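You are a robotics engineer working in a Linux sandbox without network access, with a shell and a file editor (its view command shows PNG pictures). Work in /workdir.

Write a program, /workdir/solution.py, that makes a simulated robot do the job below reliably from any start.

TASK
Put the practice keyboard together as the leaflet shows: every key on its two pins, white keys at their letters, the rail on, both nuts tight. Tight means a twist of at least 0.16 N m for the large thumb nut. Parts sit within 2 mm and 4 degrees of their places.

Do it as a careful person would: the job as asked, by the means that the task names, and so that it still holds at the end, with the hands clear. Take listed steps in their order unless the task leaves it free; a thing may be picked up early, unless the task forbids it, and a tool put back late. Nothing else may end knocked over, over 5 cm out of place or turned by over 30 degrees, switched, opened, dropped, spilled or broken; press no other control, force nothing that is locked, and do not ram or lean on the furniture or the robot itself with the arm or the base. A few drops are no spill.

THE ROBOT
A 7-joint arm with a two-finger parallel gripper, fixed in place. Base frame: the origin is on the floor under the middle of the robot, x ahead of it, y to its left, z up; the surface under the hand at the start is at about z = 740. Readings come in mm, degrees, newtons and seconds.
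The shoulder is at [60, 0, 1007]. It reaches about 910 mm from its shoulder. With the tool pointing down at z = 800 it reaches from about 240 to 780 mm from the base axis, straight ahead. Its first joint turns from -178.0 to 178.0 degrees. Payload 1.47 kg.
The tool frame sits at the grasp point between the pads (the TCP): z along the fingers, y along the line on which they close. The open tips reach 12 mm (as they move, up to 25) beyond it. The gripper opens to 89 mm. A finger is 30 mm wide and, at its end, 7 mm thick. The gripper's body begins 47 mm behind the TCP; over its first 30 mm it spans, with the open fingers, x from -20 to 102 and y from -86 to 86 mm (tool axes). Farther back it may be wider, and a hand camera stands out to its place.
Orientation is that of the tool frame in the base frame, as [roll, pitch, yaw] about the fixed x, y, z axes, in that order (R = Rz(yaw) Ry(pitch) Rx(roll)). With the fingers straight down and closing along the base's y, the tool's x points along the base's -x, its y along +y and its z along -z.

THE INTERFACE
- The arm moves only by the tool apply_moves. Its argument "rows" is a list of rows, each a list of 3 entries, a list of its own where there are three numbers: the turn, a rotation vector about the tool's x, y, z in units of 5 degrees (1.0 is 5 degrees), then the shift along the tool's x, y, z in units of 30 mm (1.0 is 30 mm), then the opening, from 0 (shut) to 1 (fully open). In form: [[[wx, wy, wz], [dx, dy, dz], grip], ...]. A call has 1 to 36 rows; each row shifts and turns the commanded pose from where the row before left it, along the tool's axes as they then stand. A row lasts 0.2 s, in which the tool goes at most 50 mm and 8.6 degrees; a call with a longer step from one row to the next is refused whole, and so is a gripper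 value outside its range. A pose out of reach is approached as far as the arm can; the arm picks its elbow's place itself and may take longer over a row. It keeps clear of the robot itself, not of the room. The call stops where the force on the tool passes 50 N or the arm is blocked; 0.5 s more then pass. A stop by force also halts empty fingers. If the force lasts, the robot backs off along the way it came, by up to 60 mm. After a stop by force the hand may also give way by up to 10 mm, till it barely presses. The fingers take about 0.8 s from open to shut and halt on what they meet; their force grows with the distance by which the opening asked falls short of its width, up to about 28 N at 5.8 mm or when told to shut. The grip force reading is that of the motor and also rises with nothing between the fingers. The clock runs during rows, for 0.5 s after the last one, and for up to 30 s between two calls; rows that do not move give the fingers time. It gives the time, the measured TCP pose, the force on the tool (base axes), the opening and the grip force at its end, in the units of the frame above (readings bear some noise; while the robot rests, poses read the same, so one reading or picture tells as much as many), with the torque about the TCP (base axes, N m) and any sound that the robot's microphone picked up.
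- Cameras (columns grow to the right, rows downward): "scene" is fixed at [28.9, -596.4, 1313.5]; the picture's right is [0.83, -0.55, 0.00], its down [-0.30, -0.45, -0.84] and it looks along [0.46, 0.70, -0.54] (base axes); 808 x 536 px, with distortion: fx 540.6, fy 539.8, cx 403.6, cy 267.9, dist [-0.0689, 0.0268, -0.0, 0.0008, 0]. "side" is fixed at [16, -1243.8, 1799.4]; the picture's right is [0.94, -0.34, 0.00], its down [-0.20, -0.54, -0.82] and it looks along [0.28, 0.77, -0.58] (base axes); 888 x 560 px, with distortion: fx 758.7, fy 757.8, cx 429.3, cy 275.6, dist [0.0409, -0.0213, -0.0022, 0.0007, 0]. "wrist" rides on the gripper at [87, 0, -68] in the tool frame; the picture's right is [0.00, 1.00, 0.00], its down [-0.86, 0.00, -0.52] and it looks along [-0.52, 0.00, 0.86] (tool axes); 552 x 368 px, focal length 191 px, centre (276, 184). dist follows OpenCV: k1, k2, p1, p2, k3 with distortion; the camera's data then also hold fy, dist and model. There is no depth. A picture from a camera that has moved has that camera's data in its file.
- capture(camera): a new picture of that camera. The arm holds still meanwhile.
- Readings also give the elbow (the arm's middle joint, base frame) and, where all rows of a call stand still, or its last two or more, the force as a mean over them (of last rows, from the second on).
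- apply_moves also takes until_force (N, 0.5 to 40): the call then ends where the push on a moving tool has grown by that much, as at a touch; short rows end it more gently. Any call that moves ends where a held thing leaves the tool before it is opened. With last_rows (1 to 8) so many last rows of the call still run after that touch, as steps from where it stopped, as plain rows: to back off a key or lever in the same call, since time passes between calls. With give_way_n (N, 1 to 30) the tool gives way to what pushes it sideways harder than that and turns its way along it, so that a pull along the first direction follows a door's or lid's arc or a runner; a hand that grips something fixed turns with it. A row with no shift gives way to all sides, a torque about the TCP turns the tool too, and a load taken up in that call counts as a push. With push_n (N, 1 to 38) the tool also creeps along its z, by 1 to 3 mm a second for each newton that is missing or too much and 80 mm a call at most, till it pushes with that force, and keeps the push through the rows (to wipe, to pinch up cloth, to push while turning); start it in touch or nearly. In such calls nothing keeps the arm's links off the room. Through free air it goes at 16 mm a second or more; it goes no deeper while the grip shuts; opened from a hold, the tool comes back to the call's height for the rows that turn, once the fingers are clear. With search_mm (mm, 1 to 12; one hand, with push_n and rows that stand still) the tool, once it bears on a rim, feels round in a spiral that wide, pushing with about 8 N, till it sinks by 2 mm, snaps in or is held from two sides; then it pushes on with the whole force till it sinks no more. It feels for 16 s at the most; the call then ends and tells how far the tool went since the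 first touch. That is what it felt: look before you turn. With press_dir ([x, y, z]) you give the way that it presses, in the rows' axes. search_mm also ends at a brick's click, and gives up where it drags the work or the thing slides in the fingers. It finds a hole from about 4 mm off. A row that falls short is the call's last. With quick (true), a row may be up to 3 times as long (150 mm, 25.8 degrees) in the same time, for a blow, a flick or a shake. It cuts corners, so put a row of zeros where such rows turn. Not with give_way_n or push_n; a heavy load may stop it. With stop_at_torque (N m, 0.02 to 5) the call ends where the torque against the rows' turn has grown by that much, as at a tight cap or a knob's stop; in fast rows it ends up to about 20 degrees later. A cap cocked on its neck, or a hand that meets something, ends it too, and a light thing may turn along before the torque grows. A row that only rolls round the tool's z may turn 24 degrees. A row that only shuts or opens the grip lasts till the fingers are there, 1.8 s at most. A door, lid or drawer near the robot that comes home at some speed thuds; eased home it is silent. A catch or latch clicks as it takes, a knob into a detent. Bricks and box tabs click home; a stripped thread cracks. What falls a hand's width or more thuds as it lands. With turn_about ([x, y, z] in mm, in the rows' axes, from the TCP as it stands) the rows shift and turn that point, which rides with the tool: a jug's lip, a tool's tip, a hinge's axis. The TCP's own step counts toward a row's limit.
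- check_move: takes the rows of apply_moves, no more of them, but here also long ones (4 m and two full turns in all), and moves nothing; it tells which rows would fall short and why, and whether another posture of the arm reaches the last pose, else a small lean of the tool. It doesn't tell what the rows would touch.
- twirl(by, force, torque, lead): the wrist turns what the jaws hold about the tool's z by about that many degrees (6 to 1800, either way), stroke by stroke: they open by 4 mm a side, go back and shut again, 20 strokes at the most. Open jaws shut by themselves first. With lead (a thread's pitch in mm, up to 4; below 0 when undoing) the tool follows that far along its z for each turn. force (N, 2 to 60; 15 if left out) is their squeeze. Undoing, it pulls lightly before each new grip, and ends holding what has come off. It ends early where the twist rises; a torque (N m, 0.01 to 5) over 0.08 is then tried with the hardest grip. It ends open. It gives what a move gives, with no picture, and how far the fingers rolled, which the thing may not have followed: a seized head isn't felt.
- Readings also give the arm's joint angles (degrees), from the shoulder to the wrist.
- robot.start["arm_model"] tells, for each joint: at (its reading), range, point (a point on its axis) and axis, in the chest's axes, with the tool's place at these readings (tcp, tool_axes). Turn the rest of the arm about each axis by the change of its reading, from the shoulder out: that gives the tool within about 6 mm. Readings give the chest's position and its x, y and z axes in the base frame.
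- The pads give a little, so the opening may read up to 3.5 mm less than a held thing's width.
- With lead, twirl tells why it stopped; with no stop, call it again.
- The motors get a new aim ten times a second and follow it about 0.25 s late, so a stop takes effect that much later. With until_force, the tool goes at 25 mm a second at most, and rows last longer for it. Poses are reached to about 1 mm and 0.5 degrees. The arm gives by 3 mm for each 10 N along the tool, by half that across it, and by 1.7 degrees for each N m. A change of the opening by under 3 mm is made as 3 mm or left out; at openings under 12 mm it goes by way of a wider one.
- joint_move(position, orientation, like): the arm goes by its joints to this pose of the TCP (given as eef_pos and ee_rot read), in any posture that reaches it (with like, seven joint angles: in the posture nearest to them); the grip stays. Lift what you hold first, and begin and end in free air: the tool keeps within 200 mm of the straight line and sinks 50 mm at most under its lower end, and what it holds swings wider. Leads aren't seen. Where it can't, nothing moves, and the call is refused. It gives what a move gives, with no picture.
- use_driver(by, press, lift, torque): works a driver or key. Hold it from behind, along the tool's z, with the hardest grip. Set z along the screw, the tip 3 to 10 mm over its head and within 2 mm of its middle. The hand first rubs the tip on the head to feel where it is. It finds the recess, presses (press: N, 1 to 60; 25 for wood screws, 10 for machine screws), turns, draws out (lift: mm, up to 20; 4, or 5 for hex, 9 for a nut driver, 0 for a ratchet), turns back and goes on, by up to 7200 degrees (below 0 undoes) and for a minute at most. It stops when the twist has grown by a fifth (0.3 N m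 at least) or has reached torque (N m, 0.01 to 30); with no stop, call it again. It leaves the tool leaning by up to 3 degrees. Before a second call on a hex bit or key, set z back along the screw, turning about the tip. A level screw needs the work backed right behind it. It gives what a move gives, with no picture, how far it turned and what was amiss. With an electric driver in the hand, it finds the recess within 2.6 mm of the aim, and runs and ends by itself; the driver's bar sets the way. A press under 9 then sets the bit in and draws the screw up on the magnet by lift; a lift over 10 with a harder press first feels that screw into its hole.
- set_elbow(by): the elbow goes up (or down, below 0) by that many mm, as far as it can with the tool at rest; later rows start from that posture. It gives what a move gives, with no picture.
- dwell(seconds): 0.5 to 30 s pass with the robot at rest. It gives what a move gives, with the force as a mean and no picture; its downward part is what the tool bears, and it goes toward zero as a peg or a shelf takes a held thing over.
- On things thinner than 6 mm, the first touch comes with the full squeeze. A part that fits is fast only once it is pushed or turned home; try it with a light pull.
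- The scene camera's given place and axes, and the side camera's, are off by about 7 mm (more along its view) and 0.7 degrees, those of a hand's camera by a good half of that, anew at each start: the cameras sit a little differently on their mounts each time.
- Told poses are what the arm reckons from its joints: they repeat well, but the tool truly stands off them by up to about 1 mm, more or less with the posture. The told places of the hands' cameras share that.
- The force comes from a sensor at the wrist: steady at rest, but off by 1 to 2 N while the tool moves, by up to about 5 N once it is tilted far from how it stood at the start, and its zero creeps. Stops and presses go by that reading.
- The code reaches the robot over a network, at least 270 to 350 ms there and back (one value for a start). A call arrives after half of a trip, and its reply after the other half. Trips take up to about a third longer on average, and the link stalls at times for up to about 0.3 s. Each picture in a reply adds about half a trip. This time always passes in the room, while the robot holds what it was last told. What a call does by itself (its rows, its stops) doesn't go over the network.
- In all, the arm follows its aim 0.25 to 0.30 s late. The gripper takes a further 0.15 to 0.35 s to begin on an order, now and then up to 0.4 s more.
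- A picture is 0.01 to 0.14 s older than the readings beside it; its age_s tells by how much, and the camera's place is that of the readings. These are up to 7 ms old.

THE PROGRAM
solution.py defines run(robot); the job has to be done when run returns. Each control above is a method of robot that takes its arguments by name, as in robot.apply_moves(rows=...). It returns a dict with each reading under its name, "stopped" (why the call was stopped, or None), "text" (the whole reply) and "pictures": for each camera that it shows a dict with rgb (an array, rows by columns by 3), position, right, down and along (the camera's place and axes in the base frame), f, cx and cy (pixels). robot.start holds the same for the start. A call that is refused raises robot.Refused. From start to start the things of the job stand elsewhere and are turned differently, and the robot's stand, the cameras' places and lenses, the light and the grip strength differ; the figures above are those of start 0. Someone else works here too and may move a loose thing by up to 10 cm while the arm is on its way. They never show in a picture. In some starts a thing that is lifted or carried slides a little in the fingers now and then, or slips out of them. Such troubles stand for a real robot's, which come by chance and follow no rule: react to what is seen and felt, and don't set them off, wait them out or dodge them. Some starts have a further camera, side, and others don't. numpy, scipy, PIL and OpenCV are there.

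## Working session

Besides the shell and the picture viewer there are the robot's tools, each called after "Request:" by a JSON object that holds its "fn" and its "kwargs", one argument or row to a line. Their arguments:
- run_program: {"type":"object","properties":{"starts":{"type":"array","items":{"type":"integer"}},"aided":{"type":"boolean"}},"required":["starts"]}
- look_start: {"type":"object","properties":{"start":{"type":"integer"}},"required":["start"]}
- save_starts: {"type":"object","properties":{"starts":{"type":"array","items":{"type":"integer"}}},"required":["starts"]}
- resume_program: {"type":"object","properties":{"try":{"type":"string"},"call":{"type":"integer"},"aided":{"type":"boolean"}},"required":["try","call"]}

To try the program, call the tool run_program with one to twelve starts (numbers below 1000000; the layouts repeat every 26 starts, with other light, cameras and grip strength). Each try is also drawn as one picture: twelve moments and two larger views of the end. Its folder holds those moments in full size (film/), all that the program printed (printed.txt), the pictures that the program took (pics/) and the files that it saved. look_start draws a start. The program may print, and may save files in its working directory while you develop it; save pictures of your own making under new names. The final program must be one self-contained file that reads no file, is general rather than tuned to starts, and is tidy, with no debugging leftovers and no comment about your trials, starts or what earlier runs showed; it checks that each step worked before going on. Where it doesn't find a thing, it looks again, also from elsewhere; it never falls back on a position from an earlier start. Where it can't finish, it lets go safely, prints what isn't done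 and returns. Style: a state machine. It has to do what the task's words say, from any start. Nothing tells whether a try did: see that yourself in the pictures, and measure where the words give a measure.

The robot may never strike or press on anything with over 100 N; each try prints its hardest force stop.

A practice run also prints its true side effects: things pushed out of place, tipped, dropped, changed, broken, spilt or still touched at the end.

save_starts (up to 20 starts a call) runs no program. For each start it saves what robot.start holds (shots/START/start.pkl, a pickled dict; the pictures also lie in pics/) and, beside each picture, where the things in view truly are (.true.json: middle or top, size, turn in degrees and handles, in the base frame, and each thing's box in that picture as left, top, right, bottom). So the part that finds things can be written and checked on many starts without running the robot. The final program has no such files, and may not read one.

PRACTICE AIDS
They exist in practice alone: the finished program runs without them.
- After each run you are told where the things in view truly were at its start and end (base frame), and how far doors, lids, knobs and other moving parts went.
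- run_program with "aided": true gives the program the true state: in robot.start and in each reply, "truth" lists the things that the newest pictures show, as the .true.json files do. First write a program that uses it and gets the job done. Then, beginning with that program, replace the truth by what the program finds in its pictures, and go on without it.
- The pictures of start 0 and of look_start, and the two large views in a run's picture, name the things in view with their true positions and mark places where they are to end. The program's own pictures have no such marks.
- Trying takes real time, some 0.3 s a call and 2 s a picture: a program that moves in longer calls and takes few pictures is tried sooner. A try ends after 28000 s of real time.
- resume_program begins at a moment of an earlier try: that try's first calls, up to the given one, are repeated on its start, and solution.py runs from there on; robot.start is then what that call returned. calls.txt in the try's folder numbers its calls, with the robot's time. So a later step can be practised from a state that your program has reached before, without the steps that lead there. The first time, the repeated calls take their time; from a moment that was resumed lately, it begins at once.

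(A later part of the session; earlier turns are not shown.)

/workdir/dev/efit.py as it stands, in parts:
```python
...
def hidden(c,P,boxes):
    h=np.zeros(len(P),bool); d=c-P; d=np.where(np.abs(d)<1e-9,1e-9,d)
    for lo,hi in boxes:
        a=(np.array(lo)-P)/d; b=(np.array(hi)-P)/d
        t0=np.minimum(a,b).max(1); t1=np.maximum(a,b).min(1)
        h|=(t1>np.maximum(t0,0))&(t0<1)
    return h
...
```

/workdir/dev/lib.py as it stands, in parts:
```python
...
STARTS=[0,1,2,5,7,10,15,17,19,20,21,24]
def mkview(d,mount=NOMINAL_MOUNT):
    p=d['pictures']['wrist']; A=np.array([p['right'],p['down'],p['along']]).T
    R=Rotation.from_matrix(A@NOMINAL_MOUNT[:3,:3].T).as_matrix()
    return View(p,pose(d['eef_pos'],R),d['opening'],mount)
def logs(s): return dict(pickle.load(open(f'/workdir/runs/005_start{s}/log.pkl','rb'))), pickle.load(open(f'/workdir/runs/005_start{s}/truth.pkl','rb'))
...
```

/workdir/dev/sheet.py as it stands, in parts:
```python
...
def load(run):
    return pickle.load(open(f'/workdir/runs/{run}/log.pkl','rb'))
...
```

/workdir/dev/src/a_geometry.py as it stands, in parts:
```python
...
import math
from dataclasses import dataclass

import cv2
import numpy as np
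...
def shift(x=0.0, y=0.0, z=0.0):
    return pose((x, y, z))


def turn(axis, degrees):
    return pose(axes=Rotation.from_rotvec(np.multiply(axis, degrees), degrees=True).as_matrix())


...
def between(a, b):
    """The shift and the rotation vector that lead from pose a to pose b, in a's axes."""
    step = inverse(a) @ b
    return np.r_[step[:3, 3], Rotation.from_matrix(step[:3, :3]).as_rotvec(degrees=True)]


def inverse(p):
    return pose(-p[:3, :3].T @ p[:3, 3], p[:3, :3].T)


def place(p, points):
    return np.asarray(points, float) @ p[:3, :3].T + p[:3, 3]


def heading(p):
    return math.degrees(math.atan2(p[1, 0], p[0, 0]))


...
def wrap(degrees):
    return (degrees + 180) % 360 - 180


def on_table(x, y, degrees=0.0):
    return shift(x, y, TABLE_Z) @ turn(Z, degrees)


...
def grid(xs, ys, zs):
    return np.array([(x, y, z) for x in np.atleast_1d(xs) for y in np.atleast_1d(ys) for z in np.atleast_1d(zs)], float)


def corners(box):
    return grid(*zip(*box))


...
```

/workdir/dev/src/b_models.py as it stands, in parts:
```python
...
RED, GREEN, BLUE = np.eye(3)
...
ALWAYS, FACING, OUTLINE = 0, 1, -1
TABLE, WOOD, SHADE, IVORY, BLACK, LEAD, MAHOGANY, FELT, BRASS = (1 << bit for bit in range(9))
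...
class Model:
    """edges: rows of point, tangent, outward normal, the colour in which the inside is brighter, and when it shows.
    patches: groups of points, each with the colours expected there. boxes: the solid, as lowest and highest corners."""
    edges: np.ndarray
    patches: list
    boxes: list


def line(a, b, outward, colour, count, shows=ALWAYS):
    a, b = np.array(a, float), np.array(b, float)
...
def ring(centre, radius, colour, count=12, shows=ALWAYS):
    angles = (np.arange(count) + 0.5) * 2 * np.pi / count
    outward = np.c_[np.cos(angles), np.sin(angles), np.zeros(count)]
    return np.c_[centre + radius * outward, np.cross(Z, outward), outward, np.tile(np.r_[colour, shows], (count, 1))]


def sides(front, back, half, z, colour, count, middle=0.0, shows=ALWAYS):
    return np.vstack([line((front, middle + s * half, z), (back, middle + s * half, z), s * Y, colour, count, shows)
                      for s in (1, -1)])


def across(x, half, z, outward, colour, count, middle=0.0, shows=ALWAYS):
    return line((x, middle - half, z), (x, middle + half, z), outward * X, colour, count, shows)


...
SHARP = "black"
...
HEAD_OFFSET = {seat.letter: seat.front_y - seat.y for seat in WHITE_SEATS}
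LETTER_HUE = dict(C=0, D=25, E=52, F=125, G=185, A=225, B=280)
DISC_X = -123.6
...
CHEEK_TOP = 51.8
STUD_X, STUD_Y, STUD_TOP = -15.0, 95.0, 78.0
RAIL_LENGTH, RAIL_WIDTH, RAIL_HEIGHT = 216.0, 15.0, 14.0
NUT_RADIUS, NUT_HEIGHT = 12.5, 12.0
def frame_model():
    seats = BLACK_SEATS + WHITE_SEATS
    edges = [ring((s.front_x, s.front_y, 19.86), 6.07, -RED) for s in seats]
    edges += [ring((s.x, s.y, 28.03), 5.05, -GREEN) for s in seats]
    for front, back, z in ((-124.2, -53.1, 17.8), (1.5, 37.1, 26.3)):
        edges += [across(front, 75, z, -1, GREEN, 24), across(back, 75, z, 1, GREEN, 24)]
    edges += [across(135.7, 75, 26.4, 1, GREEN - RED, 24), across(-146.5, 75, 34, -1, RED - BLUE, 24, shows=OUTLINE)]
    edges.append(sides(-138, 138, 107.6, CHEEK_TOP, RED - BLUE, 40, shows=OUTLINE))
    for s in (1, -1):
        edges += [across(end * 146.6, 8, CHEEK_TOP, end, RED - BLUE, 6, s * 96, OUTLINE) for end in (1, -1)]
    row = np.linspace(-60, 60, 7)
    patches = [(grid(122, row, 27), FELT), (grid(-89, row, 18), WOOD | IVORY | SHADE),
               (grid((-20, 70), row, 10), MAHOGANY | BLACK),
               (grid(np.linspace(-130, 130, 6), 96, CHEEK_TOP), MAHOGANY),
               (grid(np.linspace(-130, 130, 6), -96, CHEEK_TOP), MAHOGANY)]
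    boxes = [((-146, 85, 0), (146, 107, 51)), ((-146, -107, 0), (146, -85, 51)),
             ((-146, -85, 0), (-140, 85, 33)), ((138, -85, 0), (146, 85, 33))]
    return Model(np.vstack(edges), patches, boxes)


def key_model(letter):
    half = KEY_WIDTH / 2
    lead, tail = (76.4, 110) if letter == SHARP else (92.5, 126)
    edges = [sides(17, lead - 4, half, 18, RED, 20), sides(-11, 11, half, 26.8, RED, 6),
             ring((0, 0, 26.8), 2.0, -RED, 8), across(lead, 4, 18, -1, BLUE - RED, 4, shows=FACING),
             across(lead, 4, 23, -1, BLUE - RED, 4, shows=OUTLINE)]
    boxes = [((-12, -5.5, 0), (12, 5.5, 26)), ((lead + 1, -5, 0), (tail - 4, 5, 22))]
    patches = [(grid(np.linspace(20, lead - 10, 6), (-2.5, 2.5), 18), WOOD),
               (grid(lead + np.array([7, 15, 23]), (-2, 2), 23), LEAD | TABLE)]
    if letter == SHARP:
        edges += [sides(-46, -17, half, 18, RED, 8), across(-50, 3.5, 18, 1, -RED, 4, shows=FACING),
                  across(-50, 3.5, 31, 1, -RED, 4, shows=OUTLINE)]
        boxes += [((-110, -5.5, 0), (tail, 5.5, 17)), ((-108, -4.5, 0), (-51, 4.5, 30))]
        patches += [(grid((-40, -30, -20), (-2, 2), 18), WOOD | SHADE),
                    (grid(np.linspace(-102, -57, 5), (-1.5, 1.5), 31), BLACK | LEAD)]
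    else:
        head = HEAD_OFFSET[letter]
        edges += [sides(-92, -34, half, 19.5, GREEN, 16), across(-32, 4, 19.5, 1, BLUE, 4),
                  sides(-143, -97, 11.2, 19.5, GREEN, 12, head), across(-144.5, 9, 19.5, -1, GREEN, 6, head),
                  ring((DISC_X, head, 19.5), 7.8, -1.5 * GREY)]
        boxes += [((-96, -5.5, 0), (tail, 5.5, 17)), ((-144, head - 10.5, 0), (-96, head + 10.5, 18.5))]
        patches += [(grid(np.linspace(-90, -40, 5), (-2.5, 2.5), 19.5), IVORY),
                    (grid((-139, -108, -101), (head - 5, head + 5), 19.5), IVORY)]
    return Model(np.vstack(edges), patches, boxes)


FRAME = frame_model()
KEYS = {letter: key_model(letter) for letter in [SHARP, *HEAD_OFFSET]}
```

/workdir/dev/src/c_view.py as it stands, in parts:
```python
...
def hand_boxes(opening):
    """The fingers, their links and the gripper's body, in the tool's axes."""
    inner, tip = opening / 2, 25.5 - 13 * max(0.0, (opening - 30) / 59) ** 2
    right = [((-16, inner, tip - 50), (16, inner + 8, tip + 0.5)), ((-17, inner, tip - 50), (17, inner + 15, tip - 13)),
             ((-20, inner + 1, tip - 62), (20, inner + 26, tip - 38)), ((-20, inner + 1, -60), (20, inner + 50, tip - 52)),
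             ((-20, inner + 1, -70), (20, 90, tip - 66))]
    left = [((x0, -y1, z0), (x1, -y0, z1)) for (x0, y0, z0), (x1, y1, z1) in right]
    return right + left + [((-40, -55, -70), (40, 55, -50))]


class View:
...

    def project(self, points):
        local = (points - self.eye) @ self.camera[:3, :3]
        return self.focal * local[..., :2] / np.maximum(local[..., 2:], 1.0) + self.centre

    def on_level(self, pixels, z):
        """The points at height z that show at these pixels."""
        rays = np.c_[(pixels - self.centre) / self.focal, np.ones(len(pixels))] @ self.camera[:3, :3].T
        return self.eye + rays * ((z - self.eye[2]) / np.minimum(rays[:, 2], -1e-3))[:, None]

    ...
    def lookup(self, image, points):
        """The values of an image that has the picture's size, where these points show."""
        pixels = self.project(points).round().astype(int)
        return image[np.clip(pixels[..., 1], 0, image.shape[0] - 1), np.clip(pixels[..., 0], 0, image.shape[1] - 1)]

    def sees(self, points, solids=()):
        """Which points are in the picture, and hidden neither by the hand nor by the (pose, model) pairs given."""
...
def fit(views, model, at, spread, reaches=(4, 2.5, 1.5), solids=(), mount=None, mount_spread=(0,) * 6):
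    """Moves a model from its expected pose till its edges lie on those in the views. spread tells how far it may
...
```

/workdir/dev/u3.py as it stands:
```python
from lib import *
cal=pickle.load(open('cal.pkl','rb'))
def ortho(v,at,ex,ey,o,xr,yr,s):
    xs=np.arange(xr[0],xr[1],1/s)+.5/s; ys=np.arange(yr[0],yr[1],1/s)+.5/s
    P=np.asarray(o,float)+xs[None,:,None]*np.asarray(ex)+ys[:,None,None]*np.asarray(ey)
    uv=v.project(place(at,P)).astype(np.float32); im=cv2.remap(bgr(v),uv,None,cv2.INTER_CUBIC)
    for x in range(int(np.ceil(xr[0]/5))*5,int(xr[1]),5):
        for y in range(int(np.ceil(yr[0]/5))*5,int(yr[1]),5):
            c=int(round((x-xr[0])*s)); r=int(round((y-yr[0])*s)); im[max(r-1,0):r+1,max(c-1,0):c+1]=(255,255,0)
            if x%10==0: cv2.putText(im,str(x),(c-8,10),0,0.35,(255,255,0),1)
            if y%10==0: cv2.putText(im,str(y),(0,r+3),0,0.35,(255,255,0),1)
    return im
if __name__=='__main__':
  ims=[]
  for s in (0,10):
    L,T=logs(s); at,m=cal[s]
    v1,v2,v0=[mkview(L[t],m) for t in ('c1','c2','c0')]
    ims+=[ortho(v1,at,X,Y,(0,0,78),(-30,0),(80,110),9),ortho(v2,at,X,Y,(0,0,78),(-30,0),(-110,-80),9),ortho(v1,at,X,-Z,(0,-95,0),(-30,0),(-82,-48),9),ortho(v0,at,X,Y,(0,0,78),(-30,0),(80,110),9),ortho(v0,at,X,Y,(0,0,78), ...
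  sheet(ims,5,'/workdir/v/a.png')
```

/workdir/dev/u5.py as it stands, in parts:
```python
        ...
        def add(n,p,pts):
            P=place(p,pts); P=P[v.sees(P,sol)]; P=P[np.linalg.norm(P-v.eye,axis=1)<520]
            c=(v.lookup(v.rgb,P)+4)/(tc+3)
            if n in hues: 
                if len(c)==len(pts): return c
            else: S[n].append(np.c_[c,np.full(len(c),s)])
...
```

```bash
cd /workdir/dev; python - <<'E'
import re
p='src/b_models.py'; s=open(p).read()
s=s.replace("LETTER_HUE = dict(C=0, D=25, E=52, F=125, G=185, A=225, B=280)","LETTER_HUE = dict(C=-4, D=24, E=50, F=136, G=197, A=230, B=268)")
s=s.replace("STUD_X, STUD_Y, STUD_TOP = -15.0, 95.0, 78.0","STUD_X, STUD_Y, STUD_TOP = -11.6, 96.1, 78.0")
s=s.replace('''    """edges: rows of point, tangent, outward normal, the colour in which the inside is brighter, and when it shows.
    patches: groups of points, each with the colours expected there. boxes: the solid, as lowest and highest corners."""
    edges: np.ndarray
    patches: list
    boxes: list
''','''    """edges: rows of point, tangent, outward normal, the colour in which the inside is brighter, and when it shows.
    patches: groups of points, each with the colours expected there; a search starts from the first point.
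    boxes: the solid, each box as its lowest and highest corner. turns: the headings that look different."""
    edges: np.ndarray
    patches: list
    boxes: list
    turns: float = 360.0
''')
s=s.replace("patches = [(grid(122, row, 27), FELT),","patches = [(grid(122, np.roll(row, 4), 27), FELT),")
s=s.replace('''    patches = [(grid(np.linspace(20, lead - 10, 6), (-2.5, 2.5), 18), WOOD),
               (grid(lead + np.array([7, 15, 23]), (-2, 2), 23), LEAD | TABLE)]
''','''    patches = [(np.vstack([(40, 0, 18), grid(np.linspace(20, lead - 10, 5), (-2.5, 2.5), 18)]), WOOD),
               (grid(lead + np.array([6, 15, 24]), (-1.5, 1.5), 23), LEAD)]
''')
s=s.replace('''        patches += [(grid((-40, -30, -20), (-2, 2), 18), WOOD | SHADE),
                    (grid(np.linspace(-102, -57, 5), (-1.5, 1.5), 31), BLACK | LEAD)]''','''        patches += [(grid((-38, -29, -20), (-2, 2), 18), WOOD),
                    (grid((-57, -66, -75), (-1.5, 1.5), 31), BLACK | LEAD),
                    (grid((-86, -95, -104), (-1.5, 1.5), 31), BLACK | LEAD)]''')
s=s.replace("(grid((-139, -108, -101), (head - 5, head + 5), 19.5), IVORY)]","(grid((-139, -108, -101), (head - 3, head + 3), 19.5), IVORY)]")
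s=s.replace('''FRAME = frame_model()
KEYS = {letter: key_model(letter) for letter in [SHARP, *HEAD_OFFSET]}
''','''def rail_model():
    end, half, top = RAIL_LENGTH / 2, RAIL_WIDTH / 2, RAIL_HEIGHT
    edges = [sides(2 - end, end - 2, half, top, RED - BLUE, 30, shows=OUTLINE)]
    edges.append(sides(2 - end, end - 2, half, 0, RED - BLUE, 15, shows=FACING))
    for s in (1, -1):
        edges += [ring((s * STUD_Y, 0, top), 3.5, -2 * RED), across(s * end, 6, top, s, RED - BLUE, 5, shows=OUTLINE)]
    patches = [(grid((0, -20, 20, -40, 40), (0, -3, 3), top), MAHOGANY)]
    patches += [(grid(s * np.array([60, 75, 88, 104]), (-3, 3), top), MAHOGANY) for s in (1, -1)]
    patches += [(grid(np.linspace(-95, 95, 8), s * 22, top / 2), ~(MAHOGANY | BLACK)) for s in (1, -1)]
    return Model(np.vstack(edges), patches, [((1 - end, 0.6 - half, 0.3), (end - 1, half - 0.6, top - 0.6))], 180.0)


def nut_model():
    top = (0, 0, NUT_HEIGHT)
    edges = [ring(top, NUT_RADIUS, RED - BLUE, 28, OUTLINE), ring((0, 0, 0), NUT_RADIUS, RED - BLUE, 14, FACING),
             ring(top, 2.9, -RED)]
    patches = [(ring(top, 8, RED)[:, :3], BRASS), (ring((0, 0, NUT_HEIGHT / 2), 22, RED)[:, :3], ~(BRASS | SHADE))]
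    return Model(np.vstack(edges), patches, [((-8, -8, 0.5), (8, 8, NUT_HEIGHT - 0.5))], 1.0)


FRAME = frame_model()
RAIL, NUT = "rail", "nut"
MODELS = {RAIL: rail_model(), NUT: nut_model(), **{letter: key_model(letter) for letter in [SHARP, *HEAD_OFFSET]}}
''')
open(p,'w').write(s)
p='src/c_view.py'; s=open(p).read()
s=s.replace('''    right = [((-16, inner, tip - 50), (16, inner + 8, tip + 0.5)), ((-17, inner, tip - 50), (17, inner + 15, tip - 13)),
             ((-20, inner + 1, tip - 62), (20, inner + 26, tip - 38)), ((-20, inner + 1, -60), (20, inner + 50, tip - 52)),
             ((-20, inner + 1, -70), (20, 90, tip - 66))]''','''    right = [((-14, inner + 0.5, tip - 45), (14, inner + 8, tip)), ((-11, inner + 2, tip - 45), (11, inner + 15, tip - 10)),
             ((-14, inner + 3, tip - 60), (14, inner + 21, tip - 36)), ((-14, inner + 3, -60), (14, inner + 32, tip - 55)),
             ((-14, inner + 3, -70), (14, inner + 60, tip - 70))]''')
s=s.replace("[((-40, -55, -70), (40, 55, -50))]","[((-40, -55, -80), (36, 55, -52))]")
s=s.replace('''    def project(self, points):''','''    @cached_property
    def colours(self):
        """For each pixel, the kinds of surface that it may show. The table, which is the bluest thing, sets the scale."""
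        sample = self.rgb[self.clear & (self.rgb.sum(2) > 150)][::7] + 1
        blueness = np.log(sample[:, 2] / sample[:, 0])
        table = np.median(sample[np.abs(blueness - np.percentile(blueness, 95) + 0.06) < 0.1], axis=0)
        red, light, blue = np.log((self.rgb + 4) / (table + 3)).transpose(2, 0, 1)
        red, blue = red - light, blue - light
        kinds = {TABLE: (abs(red + 0.04) < 0.1) & (blue > -0.09) & (abs(light + 0.3) < 0.7),
                 WOOD: (abs(red - 0.27) < 0.14) & (abs(blue + 0.46) < 0.23) & (light > 0),
                 SHADE: (abs(red - 0.3) < 0.16) & (blue < -1.3 * red) & (light <= 0.1),
                 IVORY: (abs(red - 0.11) < 0.1) & (blue > -0.26) & (light > 0.3),
                 BLACK: light < -1.0,
                 LEAD: (abs(red - 0.15) < 0.1) & (blue > -0.3) & (light < 0.25),
                 MAHOGANY: (red > 0.25) & (blue > -1.7 * red) & (light < 0),
                 FELT: (red < -0.22) & (blue < -0.3),
                 BRASS: (abs(red - 0.32) < 0.12) & (blue < -0.65) & (light > -0.5)}
        return sum(mask * kind for kind, mask in kinds.items()).astype(np.int16)

    def project(self, points):''')
s+='''

def colour_score(view, model, poses):
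    """How well the colours fit the model at each of these poses, from 0 to 1. Hidden points count for a half."""
    shares = []
    for points, kinds in model.patches:
        world = np.einsum("nij,kj->nki", poses[:, :3, :3], points) + poses[:, None, :3, 3]
        shares.append(view.lookup(np.where(view.clear, (view.colours & kinds) != 0, 0.5), world).mean(1))
    return (np.mean(shares, axis=0) + np.min(shares, axis=0)) / 2


def search(view, model, base=on_table(0, 0), least=0.6, most=12):
    """The poses at which the model may lie in the view, best first. base gives its height and which side is up."""
    anchor, kinds = place(base, model.patches[0][0][0]), model.patches[0][1]
    seeds = view.on_level(np.argwhere(((view.colours & kinds) != 0) & view.clear)[:, ::-1], anchor[2])
    seeds = seeds[np.linalg.norm(seeds[:, :2] - view.eye[:2], axis=1) < 2 * (view.eye[2] - anchor[2])]
    seeds = np.unique((seeds[:, :2] / 3).round(), axis=0) * 3
    found = []
    for angle in np.arange(0, model.turns, 2.5):
        poses = np.tile(turn(Z, angle) @ shift(-anchor[0], -anchor[1]) @ base, (len(seeds), 1, 1))
        poses[:, :2, 3] += seeds
        for points, kinds in model.patches[1:3]:
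            probe = points[len(points) // 2::len(points) // 3] @ poses[0, :3, :3].T if len(poses) else points
            likely = ((view.colours & kinds) != 0) | ~view.clear
            poses = poses[view.lookup(likely, probe + poses[:, None, :3, 3]).any(1)]
        found += [(score, at) for score, at in zip(colour_score(view, model, poses), poses) if score >= least]
    best = []
    for _, at in sorted(found, key=lambda item: -item[0]):
        if len(best) < most and not any(alike(model, at, other) for other in best):
            best.append(at)
    return best


def alike(model, a, b):
    """Whether two poses are guesses at the same part."""
    offset = place(inverse(a), b[:3, 3])
    twisted = abs(wrap((heading(a) - heading(b)) * 360 / model.turns)) * model.turns / 360
    length = model.boxes[-1][1][0] - model.boxes[-1][0][0]
    return abs(offset[0]) < max(20, length / 4) and np.hypot(*offset[1:]) < 14 and twisted < 20


def read_letter(view, at):
    """The letter of the white key at this pose, from the hue of its disc and the offset of its head; None if hidden."""
    costs = {}
    for letter, head in HEAD_OFFSET.items():
        disc = place(at, ring((DISC_X, head, 19.5), 5.5, RED, 16)[:, :3])
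        ivory = place(at, grid((-108, -102), head + np.array([-5, 0, 5]), 19.5))
        if view.sees(disc).mean() < 0.7 or view.sees(ivory).mean() < 0.5:
            return None
        tint = view.lookup(view.rgb, disc[view.sees(disc)]).mean(0) / (view.lookup(view.rgb, ivory).max(0) + 1)
        hue = cv2.cvtColor(tint.astype(np.float32)[None, None], cv2.COLOR_RGB2HSV)[0, 0, 0]
        costs[letter] = abs(wrap(hue - LETTER_HUE[letter])) / (40 if letter == "F" else 15)
    return min(costs, key=costs.get)


@dataclass(eq=False)
class Part:
    """A part as last seen. trust grows with the number of its edges that were found and with their size."""
    name: str
    at: np.ndarray
    trust: float = 0.0

    @property
    def model(self):
        return MODELS[self.name or "D"]

    @property
    def solid(self):
        return self.at, self.model


def find_parts(view, solids=()):
    """The keys, the rail and the nuts that lie on the table in a view. A white key whose letter is hidden has no name."""
    parts = []
    for name in (SHARP, "D", RAIL, NUT):
        for at in search(view, MODELS[name]):
            found = fit([view], MODELS[name], at, (5, 3, 0, 0, 0, 3 * (name != NUT)), solids=solids)
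            label = read_letter(view, found.at) if name == "D" else name
            if label:
                found = fit([view], MODELS[label], found.at, (3, 3, 0, 0, 0, 2 * (name != NUT)), solids=solids)
            score = colour_score(view, MODELS[name], found.at[None])[0]
            size = view.focal / np.linalg.norm(found.at[:3, 3] - view.eye)
            parts.append((label, found.at, score, found.match, found.count / len(MODELS[name].edges), size))
    return parts
'''
open(p,'w').write(s)
p='src/a_geometry.py'; s=open(p).read()
s=s.replace("from dataclasses import dataclass\n","from dataclasses import dataclass\nfrom functools import cached_property\n"); open(p,'w').write(s)
E
cat > u6.py <<'E'
from u3 import *
import time
KP=pickle.load(open('kp.pkl','rb')); good={}; bad={}; ims=[]
for s in STARTS:
    L,T=logs(s); at,m=cal[s]
    tr=list(KP[s])+[(RAIL if 'rail' in t['name'] else NUT,on_table(*t['centre'][:2],t['yaw'])) for t in T if 'rail' in t['name'] or 'nut' in t['name']]
    v=mkview(L['high']); t0=time.time(); c=search(v,FRAME,most=3)
    print(s,'frame',[(between(at,p)[[0,1,5]],colour_score(v,FRAME,p[None]).round(2)) for p in c],round(time.time()-t0,2))
    seen=set(); t0=time.time()
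    for tag in L:
        if tag in('c0','c1','c2') or (tag[0]=='a' and s in (7,19)): continue
        v=mkview(L[tag],m)
        for n,p,sc,ma,co,sz in find_parts(v,[(at,FRAME)]):
            k=[i for i,(l,q) in enumerate(tr) if np.linalg.norm(q[:3,3]-p[:3,3])<8 and (l in(RAIL,NUT) or abs(wrap(heading(p)-heading(q)))<5) and (l==n or (n is None and len(l)==1))]
            g=n if n in (SHARP,RAIL,NUT) else 'white'
            (good if k else bad).setdefault(g,[]).append((sc,ma,co,sz))
            if k and n and sc>.7 and ma>.5: seen.add(k[0])
            if not k and sc>.65 and ma>.45: print('   false',tag,n,between(at,p)[[0,1,5]],np.array([sc,ma,co,sz]))
    print('  missing',[tr[i][0] for i in range(15) if i not in seen],round(time.time()-t0,1))
for g in good:
    print(g,len(good[g]),*np.percentile(good[g],(3,20,50),axis=0).T,'| bad',len(bad.get(g,[])),*np.percentile(bad.get(g,[[0]*4]),(50,90,100),axis=0).T)
E
sed -i 's/KEYS\[/MODELS[/g' u5.py; python u6.py
```

```text
0 frame [(array([-2.32, -2.35, -3.79]), array([1.])), (array([ 1.34, 13.38, -3.79]), array([0.78])), (array([  3.39, -19.09,   8.71]), array([0.72]))] 0.43
   false high rail [-143.24   -7.98   90.17] [0.92 0.67 0.19 0.43]
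   false high rail [ -26.76 -645.78    8.32] [0.88 0.49 0.24 0.25]
   false high rail [118.42 350.65  58.57] [0.66 0.81 0.31 0.32]
   false c3 E [  86.66 -339.16   12.15] [1.   0.75 0.73 0.42]
   false s0 black [  23.24 -301.41    9.08] [0.73 0.7  0.64 0.58]
   false s1 black [ -19.87 -203.63    6.15] [0.67 0.7  0.64 0.51]
   false s1 black [  -1.81 -305.83    9.32] [0.68 0.58 0.53 0.57]
   false s1 D [ -18.26 -203.3     5.77] [0.72 0.63 0.62 0.51]
   false s2 rail [-169.65  644.86    8.38] [0.93 0.62 0.37 0.34]
   false s2 rail [-109.8   654.06 -171.25] [0.84 0.68 0.31 0.34]
   false s2 rail [-246.53  633.68 -171.7 ] [0.66 0.67 0.26 0.32]
   false s3 rail [-294.31  375.32   90.29] [0.71 0.81 0.2  0.41]
   false s3 rail [-153.36   -3.13   90.52] [0.66 0.83 0.15 0.35]
   false a0 rail [ 94.9  309.88  58.46] [0.68 0.64 0.26 0.84]
   false a0 rail [160.76 417.2   58.45] [0.68 0.6  0.26 0.77]
   false a2 black [ -14.61  198.4  -170.09] [0.7  0.71 0.65 1.16]
   false a2 black [-13.76 198.53   9.93] [0.68 0.65 0.6  1.16]
  missing [] 46.6
1 frame [(array([-7.6 , -1.56, -2.11]), array([0.88])), (array([-2.35, 13.13, -7.11]), array([0.77])), (array([-2.43, 81.03, -2.11]), array([0.62]))] 0.39
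   false high black [   1.63 -150.32  172.56] [0.76 0.73 0.66 0.4 ]
   false high black [  5.61 198.07 178.17] [0.73 0.76 0.7  0.39]
   false high rail [ 44.33 110.84 179.87] [0.68 1.   0.23 0.42]
   false s0 rail [ -57.01 -649.89  177.91] [0.93 0.63 0.38 0.35]
   false s0 rail [   6.15 -651.94  178.15] [0.71 0.74 0.3  0.35]
   false s0 rail [-152.22   44.14   89.59] [0.71 0.83 0.16 0.41]
   false s0 rail [-152.6   -11.14   89.63] [0.67 0.78 0.15 0.44]
   false s1 black [  52.03 -307.84    3.  ] [0.77 0.68 0.62 0.57]
   false s1 black [  10.98 -146.52  -13.41] [0.67 0.45 0.41 0.46]
   false s2 rail [-153.68  -23.86   90.2 ] [0.81 0.92 0.19 0.42]
   false s2 rail [-29.47 662.91 177.53] [0.67 0.71 0.26 0.35]
   false s2 rail [-101.62  666.15  177.49] [0.74 0.55 0.29 0.33]
   false a2 A [ 19.76 314.43   2.36] [0.72 0.5  0.47 0.9 ]
  missing [] 46.7
2 frame [(array([ 0.07,  2.19, -4.7 ]), array([1.])), (array([  1.99, -12.62,   5.3 ]), array([0.75])), (array([ 5.17, 16.25, -2.2 ]), array([0.7]))] 0.45
   false high black [  29.12 -321.5     1.39] [0.75 0.63 0.58 0.4 ]
   false high rail [-140.65   29.65   89.73] [0.84 0.67 0.23 0.39]
   false high rail [155.23 277.53 101.36] [0.82 0.66 0.28 0.27]
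   false high rail [143.05 337.11 101.46] [0.66 0.46 0.15 0.26]
   false c3 F [ -13.3  -194.72    0.02] [0.7  0.51 0.49 0.53]
   false c3 rail [155.1  275.91 101.68] [0.83 0.61 0.28 0.46]
   false s0 D [ -14.55 -195.01   -0.3 ] [0.7  0.63 0.61 0.59]
   false s0 A [-40.11 174.97   1.35] [0.7  0.46 0.45 0.37]
   false s0 E [  41.36 -357.34    5.73] [0.74 0.58 0.57 0.56]
   false s0 rail [ -42.78 -654.05    2.27] [0.79 0.68 0.31 0.35]
   false s0 rail [-152.16   50.96   90.1 ] [0.82 0.79 0.19 0.41]
   false s0 rail [-130.06 -657.57    2.4 ] [0.77 0.51 0.31 0.34]
   false s1 black [ -14.63 -194.32    0.44] [0.75 0.7  0.64 0.5 ]
   false s1 D [ -14.57 -194.08    0.03] [0.7  0.54 0.52 0.5 ]
   false s2 black [ -19.6   213.72 -177.25] [0.75 0.81 0.74 0.59]
   false s2 D [-34.87 249.47   5.15] [0.74 0.58 0.56 0.58]
   false s2 rail [-152.4    21.25   89.95] [0.66 1.   0.17 0.45]
   false s3 black [-90.65 377.66   4.92] [0.89 0.86 0.78 0.55]
   false s3 B [-35.37 249.01   5.43] [0.74 0.71 0.62 0.53]
   false a0 black [-90.84 377.69   4.83] [0.74 0.6  0.54 0.59]
   false a2 black [-13.83 213.39   2.74] [0.77 0.74 0.67 1.15]
   false a3 black [  28.25 -323.19    1.11] [0.72 0.63 0.58 0.62]
  missing [] 49.0
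5 frame [(array([-12.54,  -1.  ,  -2.16]), array([1.])), (array([ -2.08, -14.62,   2.84]), array([0.68])), (array([-2.66, 37.56,  0.34]), array([0.64]))] 0.42
   false high black [ -10.27 -316.09   -3.12] [0.77 0.69 0.63 0.36]
   false high rail [-140.22   14.9    90.1 ] [0.92 0.71 0.27 0.42]
   false high rail [159.2  194.64  83.04] [0.82 0.5  0.22 0.33]
   false high rail [-196.35 -648.69   -4.75] [0.73 0.45 0.27 0.26]
   false high rail [ 74.06 -98.06  -4.21] [0.72 0.56 0.07 0.39]
   false c3 E [ -60.4  -362.83   -7.26] [0.65 0.49 0.47 0.39]
   false c3 rail [158.75 193.75  82.91] [0.76 0.47 0.21 0.52]
   false s0 rail [-114.67 -649.68   -4.88] [0.96 0.63 0.37 0.34]
   false s0 rail [ -64.   -654.56   -5.41] [0.79 0.67 0.29 0.34]
   false s0 rail [-150.24  -18.89   91.49] [0.72 1.   0.06 0.44]
   false s1 black [  -3.41 -455.82  151.96] [0.75 0.68 0.49 0.57]
   false s2 black [-40.48 372.   172.75] [0.66 0.62 0.57 0.52]
   false s2 E [  3.78 452.09 -21.7 ] [0.7  0.55 0.53 0.48]
   false s3 black [-64.13 374.6   -7.44] [0.78 0.72 0.63 0.56]
   false s3 rail [-148.95   18.6    85.44] [0.66 0.72 0.15 0.36]
   false a0 rail [139.66   6.57  90.16] [0.81 0.9  0.07 0.57]
   false a1 black [-20.28 208.61 176.32] [0.66 0.61 0.55 0.87]
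   false a1 C [ -3.16 454.56 -21.74] [0.7  0.53 0.51 0.81]
   false a3 black [  -9.87 -315.42   -3.28] [0.72 0.62 0.57 0.64]
   false a3 rail [140.18  19.28  90.19] [0.75 1.   0.4  0.59]
  missing [] 46.8
7 frame [(array([-5.56,  5.7 , -3.48]), array([1.])), (array([-6.  , -9.18,  1.52]), array([0.91])), (array([ -7.29, -30.35,   1.52]), array([0.78]))] 0.41
   false high black [   8.89 -321.28   -3.18] [0.75 0.87 0.79 0.42]
   false high rail [-145.32   40.1    90.13] [0.82 0.7  0.24 0.34]
   false high rail [216.89 134.24  96.83] [0.82 0.91 0.39 0.27]
   false high rail [-145.51  -15.41   89.61] [0.82 0.66 0.23 0.36]
   false c3 E [ -27.24 -362.22    2.43] [0.65 0.54 0.52 0.41]
   false s0 black [   9.82 -322.54  176.81] [0.75 0.63 0.58 0.57]
   false s0 rail [ -78.48 -663.83   -4.15] [0.67 0.56 0.22 0.34]
   false s2 rail [ -7.04 648.1   -3.96] [0.82 0.58 0.29 0.36]
   false s2 rail [ 56.7  643.9   -4.19] [0.68 0.56 0.19 0.36]
  missing [] 40.6
10 frame [(array([-14.04,  -5.56,  -0.09]), array([0.95])), (array([-14.02,   9.44,  -0.09]), array([0.95])), (array([ -1.02, -18.5 ,   7.41]), array([0.72]))] 0.4
   false high black [ -54.85 -296.94 -166.31] [0.75 0.77 0.71 0.43]
   false high rail [173.04 260.58  88.17] [0.83 0.66 0.28 0.28]
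   false high rail [-143.6    40.71   92.15] [0.72 0.53 0.15 0.36]
   false high rail [174.99 312.18  87.76] [0.66 0.6  0.2  0.26]
   false high rail [-145.05  -20.43   89.89] [0.66 0.73 0.18 0.38]
   false high nut [407.24 232.14  -0.09] [0.92 0.64 0.39 0.25]
   false c3 C [-19.93 248.55  -1.78] [1.   0.75 0.73 0.48]
   false c3 rail [173.28 260.12  88.12] [0.84 0.71 0.36 0.47]
   false c3 rail [175.18 315.17  87.96] [0.68 0.8  0.29 0.43]
   false s0 D [  12.6  -235.24    0.22] [0.74 0.65 0.63 0.59]
   false s0 rail [ -55.37 -650.72    0.13] [0.91 0.46 0.27 0.35]
   false s0 rail [  20.58 -649.7     1.04] [0.75 0.6  0.24 0.36]
   false s1 black [  -2.97 -189.51    2.07] [0.77 0.75 0.68 0.49]
   false s1 D [  -1.08 -189.22    1.66] [0.7  0.61 0.59 0.49]
   false s2 C [  -3.69 -192.24    2.31] [0.74 0.56 0.55 0.37]
   false s2 D [  1.93 429.31  -2.47] [0.7  0.67 0.65 0.49]
   false s2 rail [-153.86   -8.34   89.78] [0.67 1.   0.2  0.43]
   false a0 rail [139.14 -23.79  89.89] [0.72 1.   0.4  0.53]
   false a3 rail [139.12  -2.79  90.04] [0.85 1.   0.31 0.75]
   false a3 rail [139.08  51.09  89.95] [0.72 0.79 0.27 0.67]
  missing [] 52.6
15 frame [(array([-1.  , 10.99, -5.05]), array([1.])), (array([ 1.69, -4.96,  7.45]), array([0.87])), (array([-3.11, 25.85, -5.05]), array([0.74]))] 0.46
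   false high D [ -13.05 -254.25    3.51] [1.   0.77 0.75 0.42]
   false high D [ -20.36 -202.82   -2.74] [0.7  0.73 0.71 0.42]
   false high rail [-141.13   13.23   89.46] [0.82 0.86 0.35 0.38]
   false high rail [170.65 243.71  89.95] [0.65 0.91 0.31 0.26]
   false c3 E [   4.13 -254.01    2.16] [0.74 0.57 0.55 0.5 ]
   false c3 F [ -21.4  -203.76   -2.4 ] [0.7  0.56 0.55 0.53]
   false c3 D [  8.29 167.72   0.69] [0.7  0.61 0.59 0.57]
   false c3 rail [169.42 312.87  90.35] [0.67 0.77 0.27 0.44]
   false s0 F [  4.54 168.59  -0.07] [0.7  0.6  0.58 0.38]
   false s1 black [  48.72 -153.27   -0.46] [0.73 0.69 0.63 0.48]
   false s1 black [  46.88 -324.56   -2.33] [0.73 0.73 0.66 0.6 ]
   false s1 A [  -0.33 -368.46    1.  ] [0.74 0.62 0.53 0.61]
   false s2 black [  24.57  210.89 -177.16] [0.73 0.85 0.77 0.62]
   false s2 E [100.14 462.87 -12.35] [0.7  0.52 0.51 0.48]
   false s2 rail [-47.01 648.51   0.65] [0.66 0.7  0.27 0.36]
   false s2 rail [-154.3   -35.56   90.14] [0.81 1.   0.19 0.43]
   false s2 rail [-154.44   23.84   90.1 ] [0.66 1.   0.17 0.46]
   false a2 black [  29.13  211.04 -177.05] [0.77 0.8  0.73 1.19]
  missing [] 59.9
17 frame [(array([  8.55, -10.11,  -0.76]), array([0.91])), (array([ 9.41,  4.87, -0.76]), array([0.79])), (array([  4.47, -24.98,   9.24]), array([0.66]))] 0.41
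   false high black [ -13.41 -316.75   -3.11] [0.77 0.7  0.64 0.37]
   false high black [ 13.31 201.25  -3.32] [0.78 0.75 0.68 0.37]
   false high D [  -2.77 -227.81   -4.23] [0.7  0.72 0.66 0.4 ]
   false high rail [-140.19 -655.73   -3.09] [0.84 0.66 0.38 0.25]
   false high rail [ -89.86 -658.24   -2.84] [0.84 0.68 0.34 0.25]
   false high rail [-203.85 -652.17   -3.43] [0.66 0.47 0.28 0.25]
   false high rail [ -20.09 -661.78   -2.77] [0.68 0.6  0.21 0.26]
   false c3 black [ -70.5  -169.91    5.04] [0.72 0.7  0.64 0.53]
   false c3 rail [184.97 339.56  99.85] [0.66 0.68 0.23 0.41]
   false s0 rail [ -94.65 -655.32   -4.24] [0.67 0.53 0.21 0.34]
   false s1 black [  -9.7  -427.33  167.09] [0.75 0.73 0.66 0.59]
   false s1 None [ -43.3  -270.3    -6.23] [0.73 0.7  0.51 0.54]
   false s1 D [  -2.68 -227.22   -4.19] [0.7  0.6  0.58 0.52]
   false s1 rail [-152.64   13.23   90.1 ] [0.68 0.94 0.14 0.34]
   false s3 None [-20.68 246.5    0.78] [0.75 0.66 0.51 0.53]
   false a0 black [-34.92 395.18   9.98] [0.72 0.61 0.55 0.61]
   false a0 rail [138.91 -18.5   90.23] [0.65 0.97 0.23 0.5 ]
   false a2 black [ 27.4  199.44  -3.33] [0.68 0.75 0.68 1.14]
  missing [] 38.9
19 frame [(array([-5.4 ,  8.04, -4.03]), array([1.])), (array([-5.61, -6.85,  0.97]), array([1.])), (array([ 1.28, 24.05, -6.53]), array([0.65]))] 0.44
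   false high B [   2.24 -177.31   -0.39] [0.74 0.55 0.53 0.43]
   false high F [-11.12 175.21   8.69] [0.72 0.58 0.57 0.38]
   false high rail [150.02 231.94  94.89] [1.   0.59 0.35 0.34]
   false high rail [153.55 188.61  94.39] [0.84 0.46 0.27 0.35]
   false c3 black [ -36.78 -131.29 -178.4 ] [0.66 0.68 0.62 0.58]
   false c3 D [  -0.85 -177.32   -1.18] [0.72 0.59 0.58 0.55]
   false c3 F [-48.82 274.22  -0.07] [0.75 0.5  0.49 0.46]
   false s0 C [-12.02 176.21   9.04] [0.67 0.6  0.52 0.38]
   false s0 D [   3.27 -243.49   -6.52] [0.7  0.61 0.6  0.6 ]
   false s0 rail [ -48.86 -639.06    0.05] [0.92 0.66 0.37 0.36]
   false s0 rail [  13.87 -638.98    0.07] [0.7  0.73 0.28 0.36]
   false s0 rail [-135.99 -638.76   -0.28] [0.72 0.47 0.28 0.34]
   false s1 black [ -21.1  -129.05 -178.  ] [0.67 0.64 0.59 0.45]
   false s2 rail [-154.67  -30.07   90.53] [0.73 1.   0.2  0.42]
   false s2 rail [-155.17   25.68   90.49] [0.66 1.   0.17 0.45]
  missing [] 47.9
20 frame [(array([-5.57,  1.11, -3.7 ]), array([1.])), (array([-3.14, 15.92, -3.7 ]), array([0.7])), (array([  0.85, -12.86,   3.8 ]), array([0.67]))] 0.42
   false high black [  28.86 -136.69   -1.52] [0.75 0.86 0.78 0.41]
   false high rail [244.83 287.62 -25.78] [0.68 0.46 0.27 0.27]
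   false c3 E [ -24.75 -217.84    2.34] [0.74 0.51 0.5  0.51]
   false c3 E [ 15.64 259.32 -10.21] [0.72 0.66 0.64 0.48]
   false s0 black [   2.17 -320.42  178.9 ] [0.67 0.67 0.61 0.56]
   false s0 black [  32.38 -137.54  178.87] [0.75 0.65 0.6  0.58]
   false s0 None [   0.24 -373.14   -6.91] [0.73 0.57 0.49 0.53]
   false s0 rail [ -69.23 -662.27   -0.83] [0.92 0.46 0.23 0.34]
   false s0 rail [  -7.5  -665.19   -2.39] [0.66 0.52 0.19 0.35]
   false s1 A [ -27.26 -216.39    1.87] [0.72 0.68 0.66 0.51]
   false s2 black [ 21.27 198.18 178.1 ] [0.75 0.77 0.71 0.59]
   false s2 rail [ 10.35 648.94  -2.35] [0.74 0.52 0.2  0.36]
   false s2 rail [-152.58  -35.08   89.79] [0.74 1.   0.19 0.42]
   false a0 rail [138.79  -9.4   89.93] [0.8  1.   0.06 0.51]
   false a2 E [ 26.29 345.65  -4.92] [0.67 0.5  0.49 0.84]
   false a3 black [  -5.28 -320.48  178.69] [0.75 0.7  0.64 0.72]
  missing [] 50.6
21 frame [(array([-12.44, -14.54,   2.58]), array([0.95])), (array([ -2.64, -32.12,   2.58]), array([0.86])), (array([-7.12,  0.71,  2.58]), array([0.79]))] 0.37
   false high rail [129.16 290.37  90.03] [0.74 0.8  0.33 0.27]
   false high rail [129.16 214.53  89.94] [0.76 0.5  0.22 0.29]
   false c3 black [ -21.3  -152.79 -177.24] [0.66 0.64 0.59 0.55]
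   false c3 rail [129.78 295.3   90.09] [0.83 0.76 0.34 0.45]
   false s1 black [  16.9  -462.18   20.76] [0.75 0.51 0.47 0.58]
   false s1 None [ -56.51 -221.11    1.42] [0.72 0.67 0.55 0.5 ]
   false s1 rail [-152.81    9.16   89.96] [0.68 0.95 0.15 0.34]
   false s2 rail [-93.62 648.13   2.37] [1.   0.46 0.27 0.35]
   false s2 rail [-40.63 650.16   1.99] [0.96 0.49 0.31 0.35]
   false s2 rail [  20.73  652.29 -178.15] [0.79 0.57 0.26 0.36]
   false a1 black [ -55.1   335.04 -175.54] [0.66 0.54 0.46 1.12]
   false a2 D [-86.15 195.61   0.94] [0.77 0.51 0.49 1.01]
   false a2 C [-55.36 290.06   2.93] [0.66 0.51 0.44 0.98]
   false a3 rail [137.36  10.4   90.01] [0.72 1.   0.17 0.62]
  missing [] 47.0
24 frame [(array([-8.18, -3.02, -1.88]), array([1.])), (array([-11.24, -17.34,   0.62]), array([0.9])), (array([ -8.19, -33.02,  -1.88]), array([0.62]))] 0.4
   false high None [ -13.14 -207.32    7.58] [0.74 0.72 0.6  0.42]
   false high rail [-142.1    14.05   89.61] [0.82 0.71 0.2  0.35]
   false high rail [141.44 211.19  98.12] [0.66 0.59 0.13 0.27]
   false c3 black [-44.8  204.58   8.41] [0.75 0.67 0.61 0.52]
   false c3 E [  17.88 -204.34    8.15] [0.72 0.51 0.5  0.53]
   false c3 D [-57.57 166.16   7.51] [0.72 0.57 0.49 0.54]
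   false c3 E [  49.41 -357.16    8.46] [0.74 0.47 0.46 0.41]
   false c3 D [  20.7  -251.63   15.23] [0.72 0.47 0.46 0.49]
   false c3 rail [129.21 293.42  99.47] [0.83 0.8  0.35 0.46]
   false s0 black [   9.3  -312.53    9.  ] [0.77 0.7  0.64 0.57]
   false s0 black [   9.42 -312.49 -171.04] [0.75 0.64 0.59 0.57]
   false s0 C [  16.22 -203.72    7.87] [0.72 0.65 0.64 0.6 ]
   false s0 rail [-152.44    8.63   89.54] [0.81 1.   0.2  0.44]
   false s1 black [  46.51 -466.03    1.58] [0.73 0.7  0.64 0.59]
   false s1 black [ -72.29 -165.88    8.88] [0.74 0.65 0.6  0.47]
   false s1 None [  -8.77 -257.23   14.98] [0.69 0.7  0.5  0.55]
   false s2 black [-46.06 203.57   8.33] [0.77 0.88 0.8  0.58]
   false s2 black [ -72.52 -169.82    9.09] [0.77 0.62 0.57 0.37]
   false s2 rail [-152.55  -47.43   90.05] [0.73 1.   0.23 0.41]
   false s2 rail [-152.59    2.86   90.01] [0.68 1.   0.18 0.44]
   false a0 black [-103.59  338.78    4.85] [0.86 0.61 0.55 0.63]
   false a2 black [ -44.95  204.27 -171.85] [0.76 0.69 0.63 1.13]
  missing [] 43.9
black 292 [0.6  0.66 0.86] [0.85 0.98 1.  ] [0.53 0.85 0.91] [0.3  0.39 0.51] | bad 886 [0.53 0.66 0.95] [0.65 0.82 1.  ] [0.55 0.72 0.85] [0.55 0.87 1.19]
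white 436 [0.6  0.65 0.94] [0.76 0.91 0.98] [0.3  0.56 0.89] [0.29 0.41 0.53] | bad 647 [0.58 0.66 1.  ] [0.44 0.68 0.96] [0.29 0.58 0.79] [0.51 0.73 1.22]
nut 117 [0.79 1.   1.  ] [0.67 0.76 0.79] [0.25 0.46 0.48] [0.34 0.38 0.49] | bad 292 [0.5  0.67 0.92] [0.24 0.42 1.  ] [0.13 0.24 0.41] [0.45 0.82 1.16]
rail 41 [0.74 1.   1.  ] [0.34 0.76 0.86] [0.17 0.46 0.55] [0.33 0.49 0.55] | bad 919 [0.59 0.74 1.  ] [0.27 0.8  1.  ] [0.09 0.23 0.45] [0.41 0.61 1.08]
```

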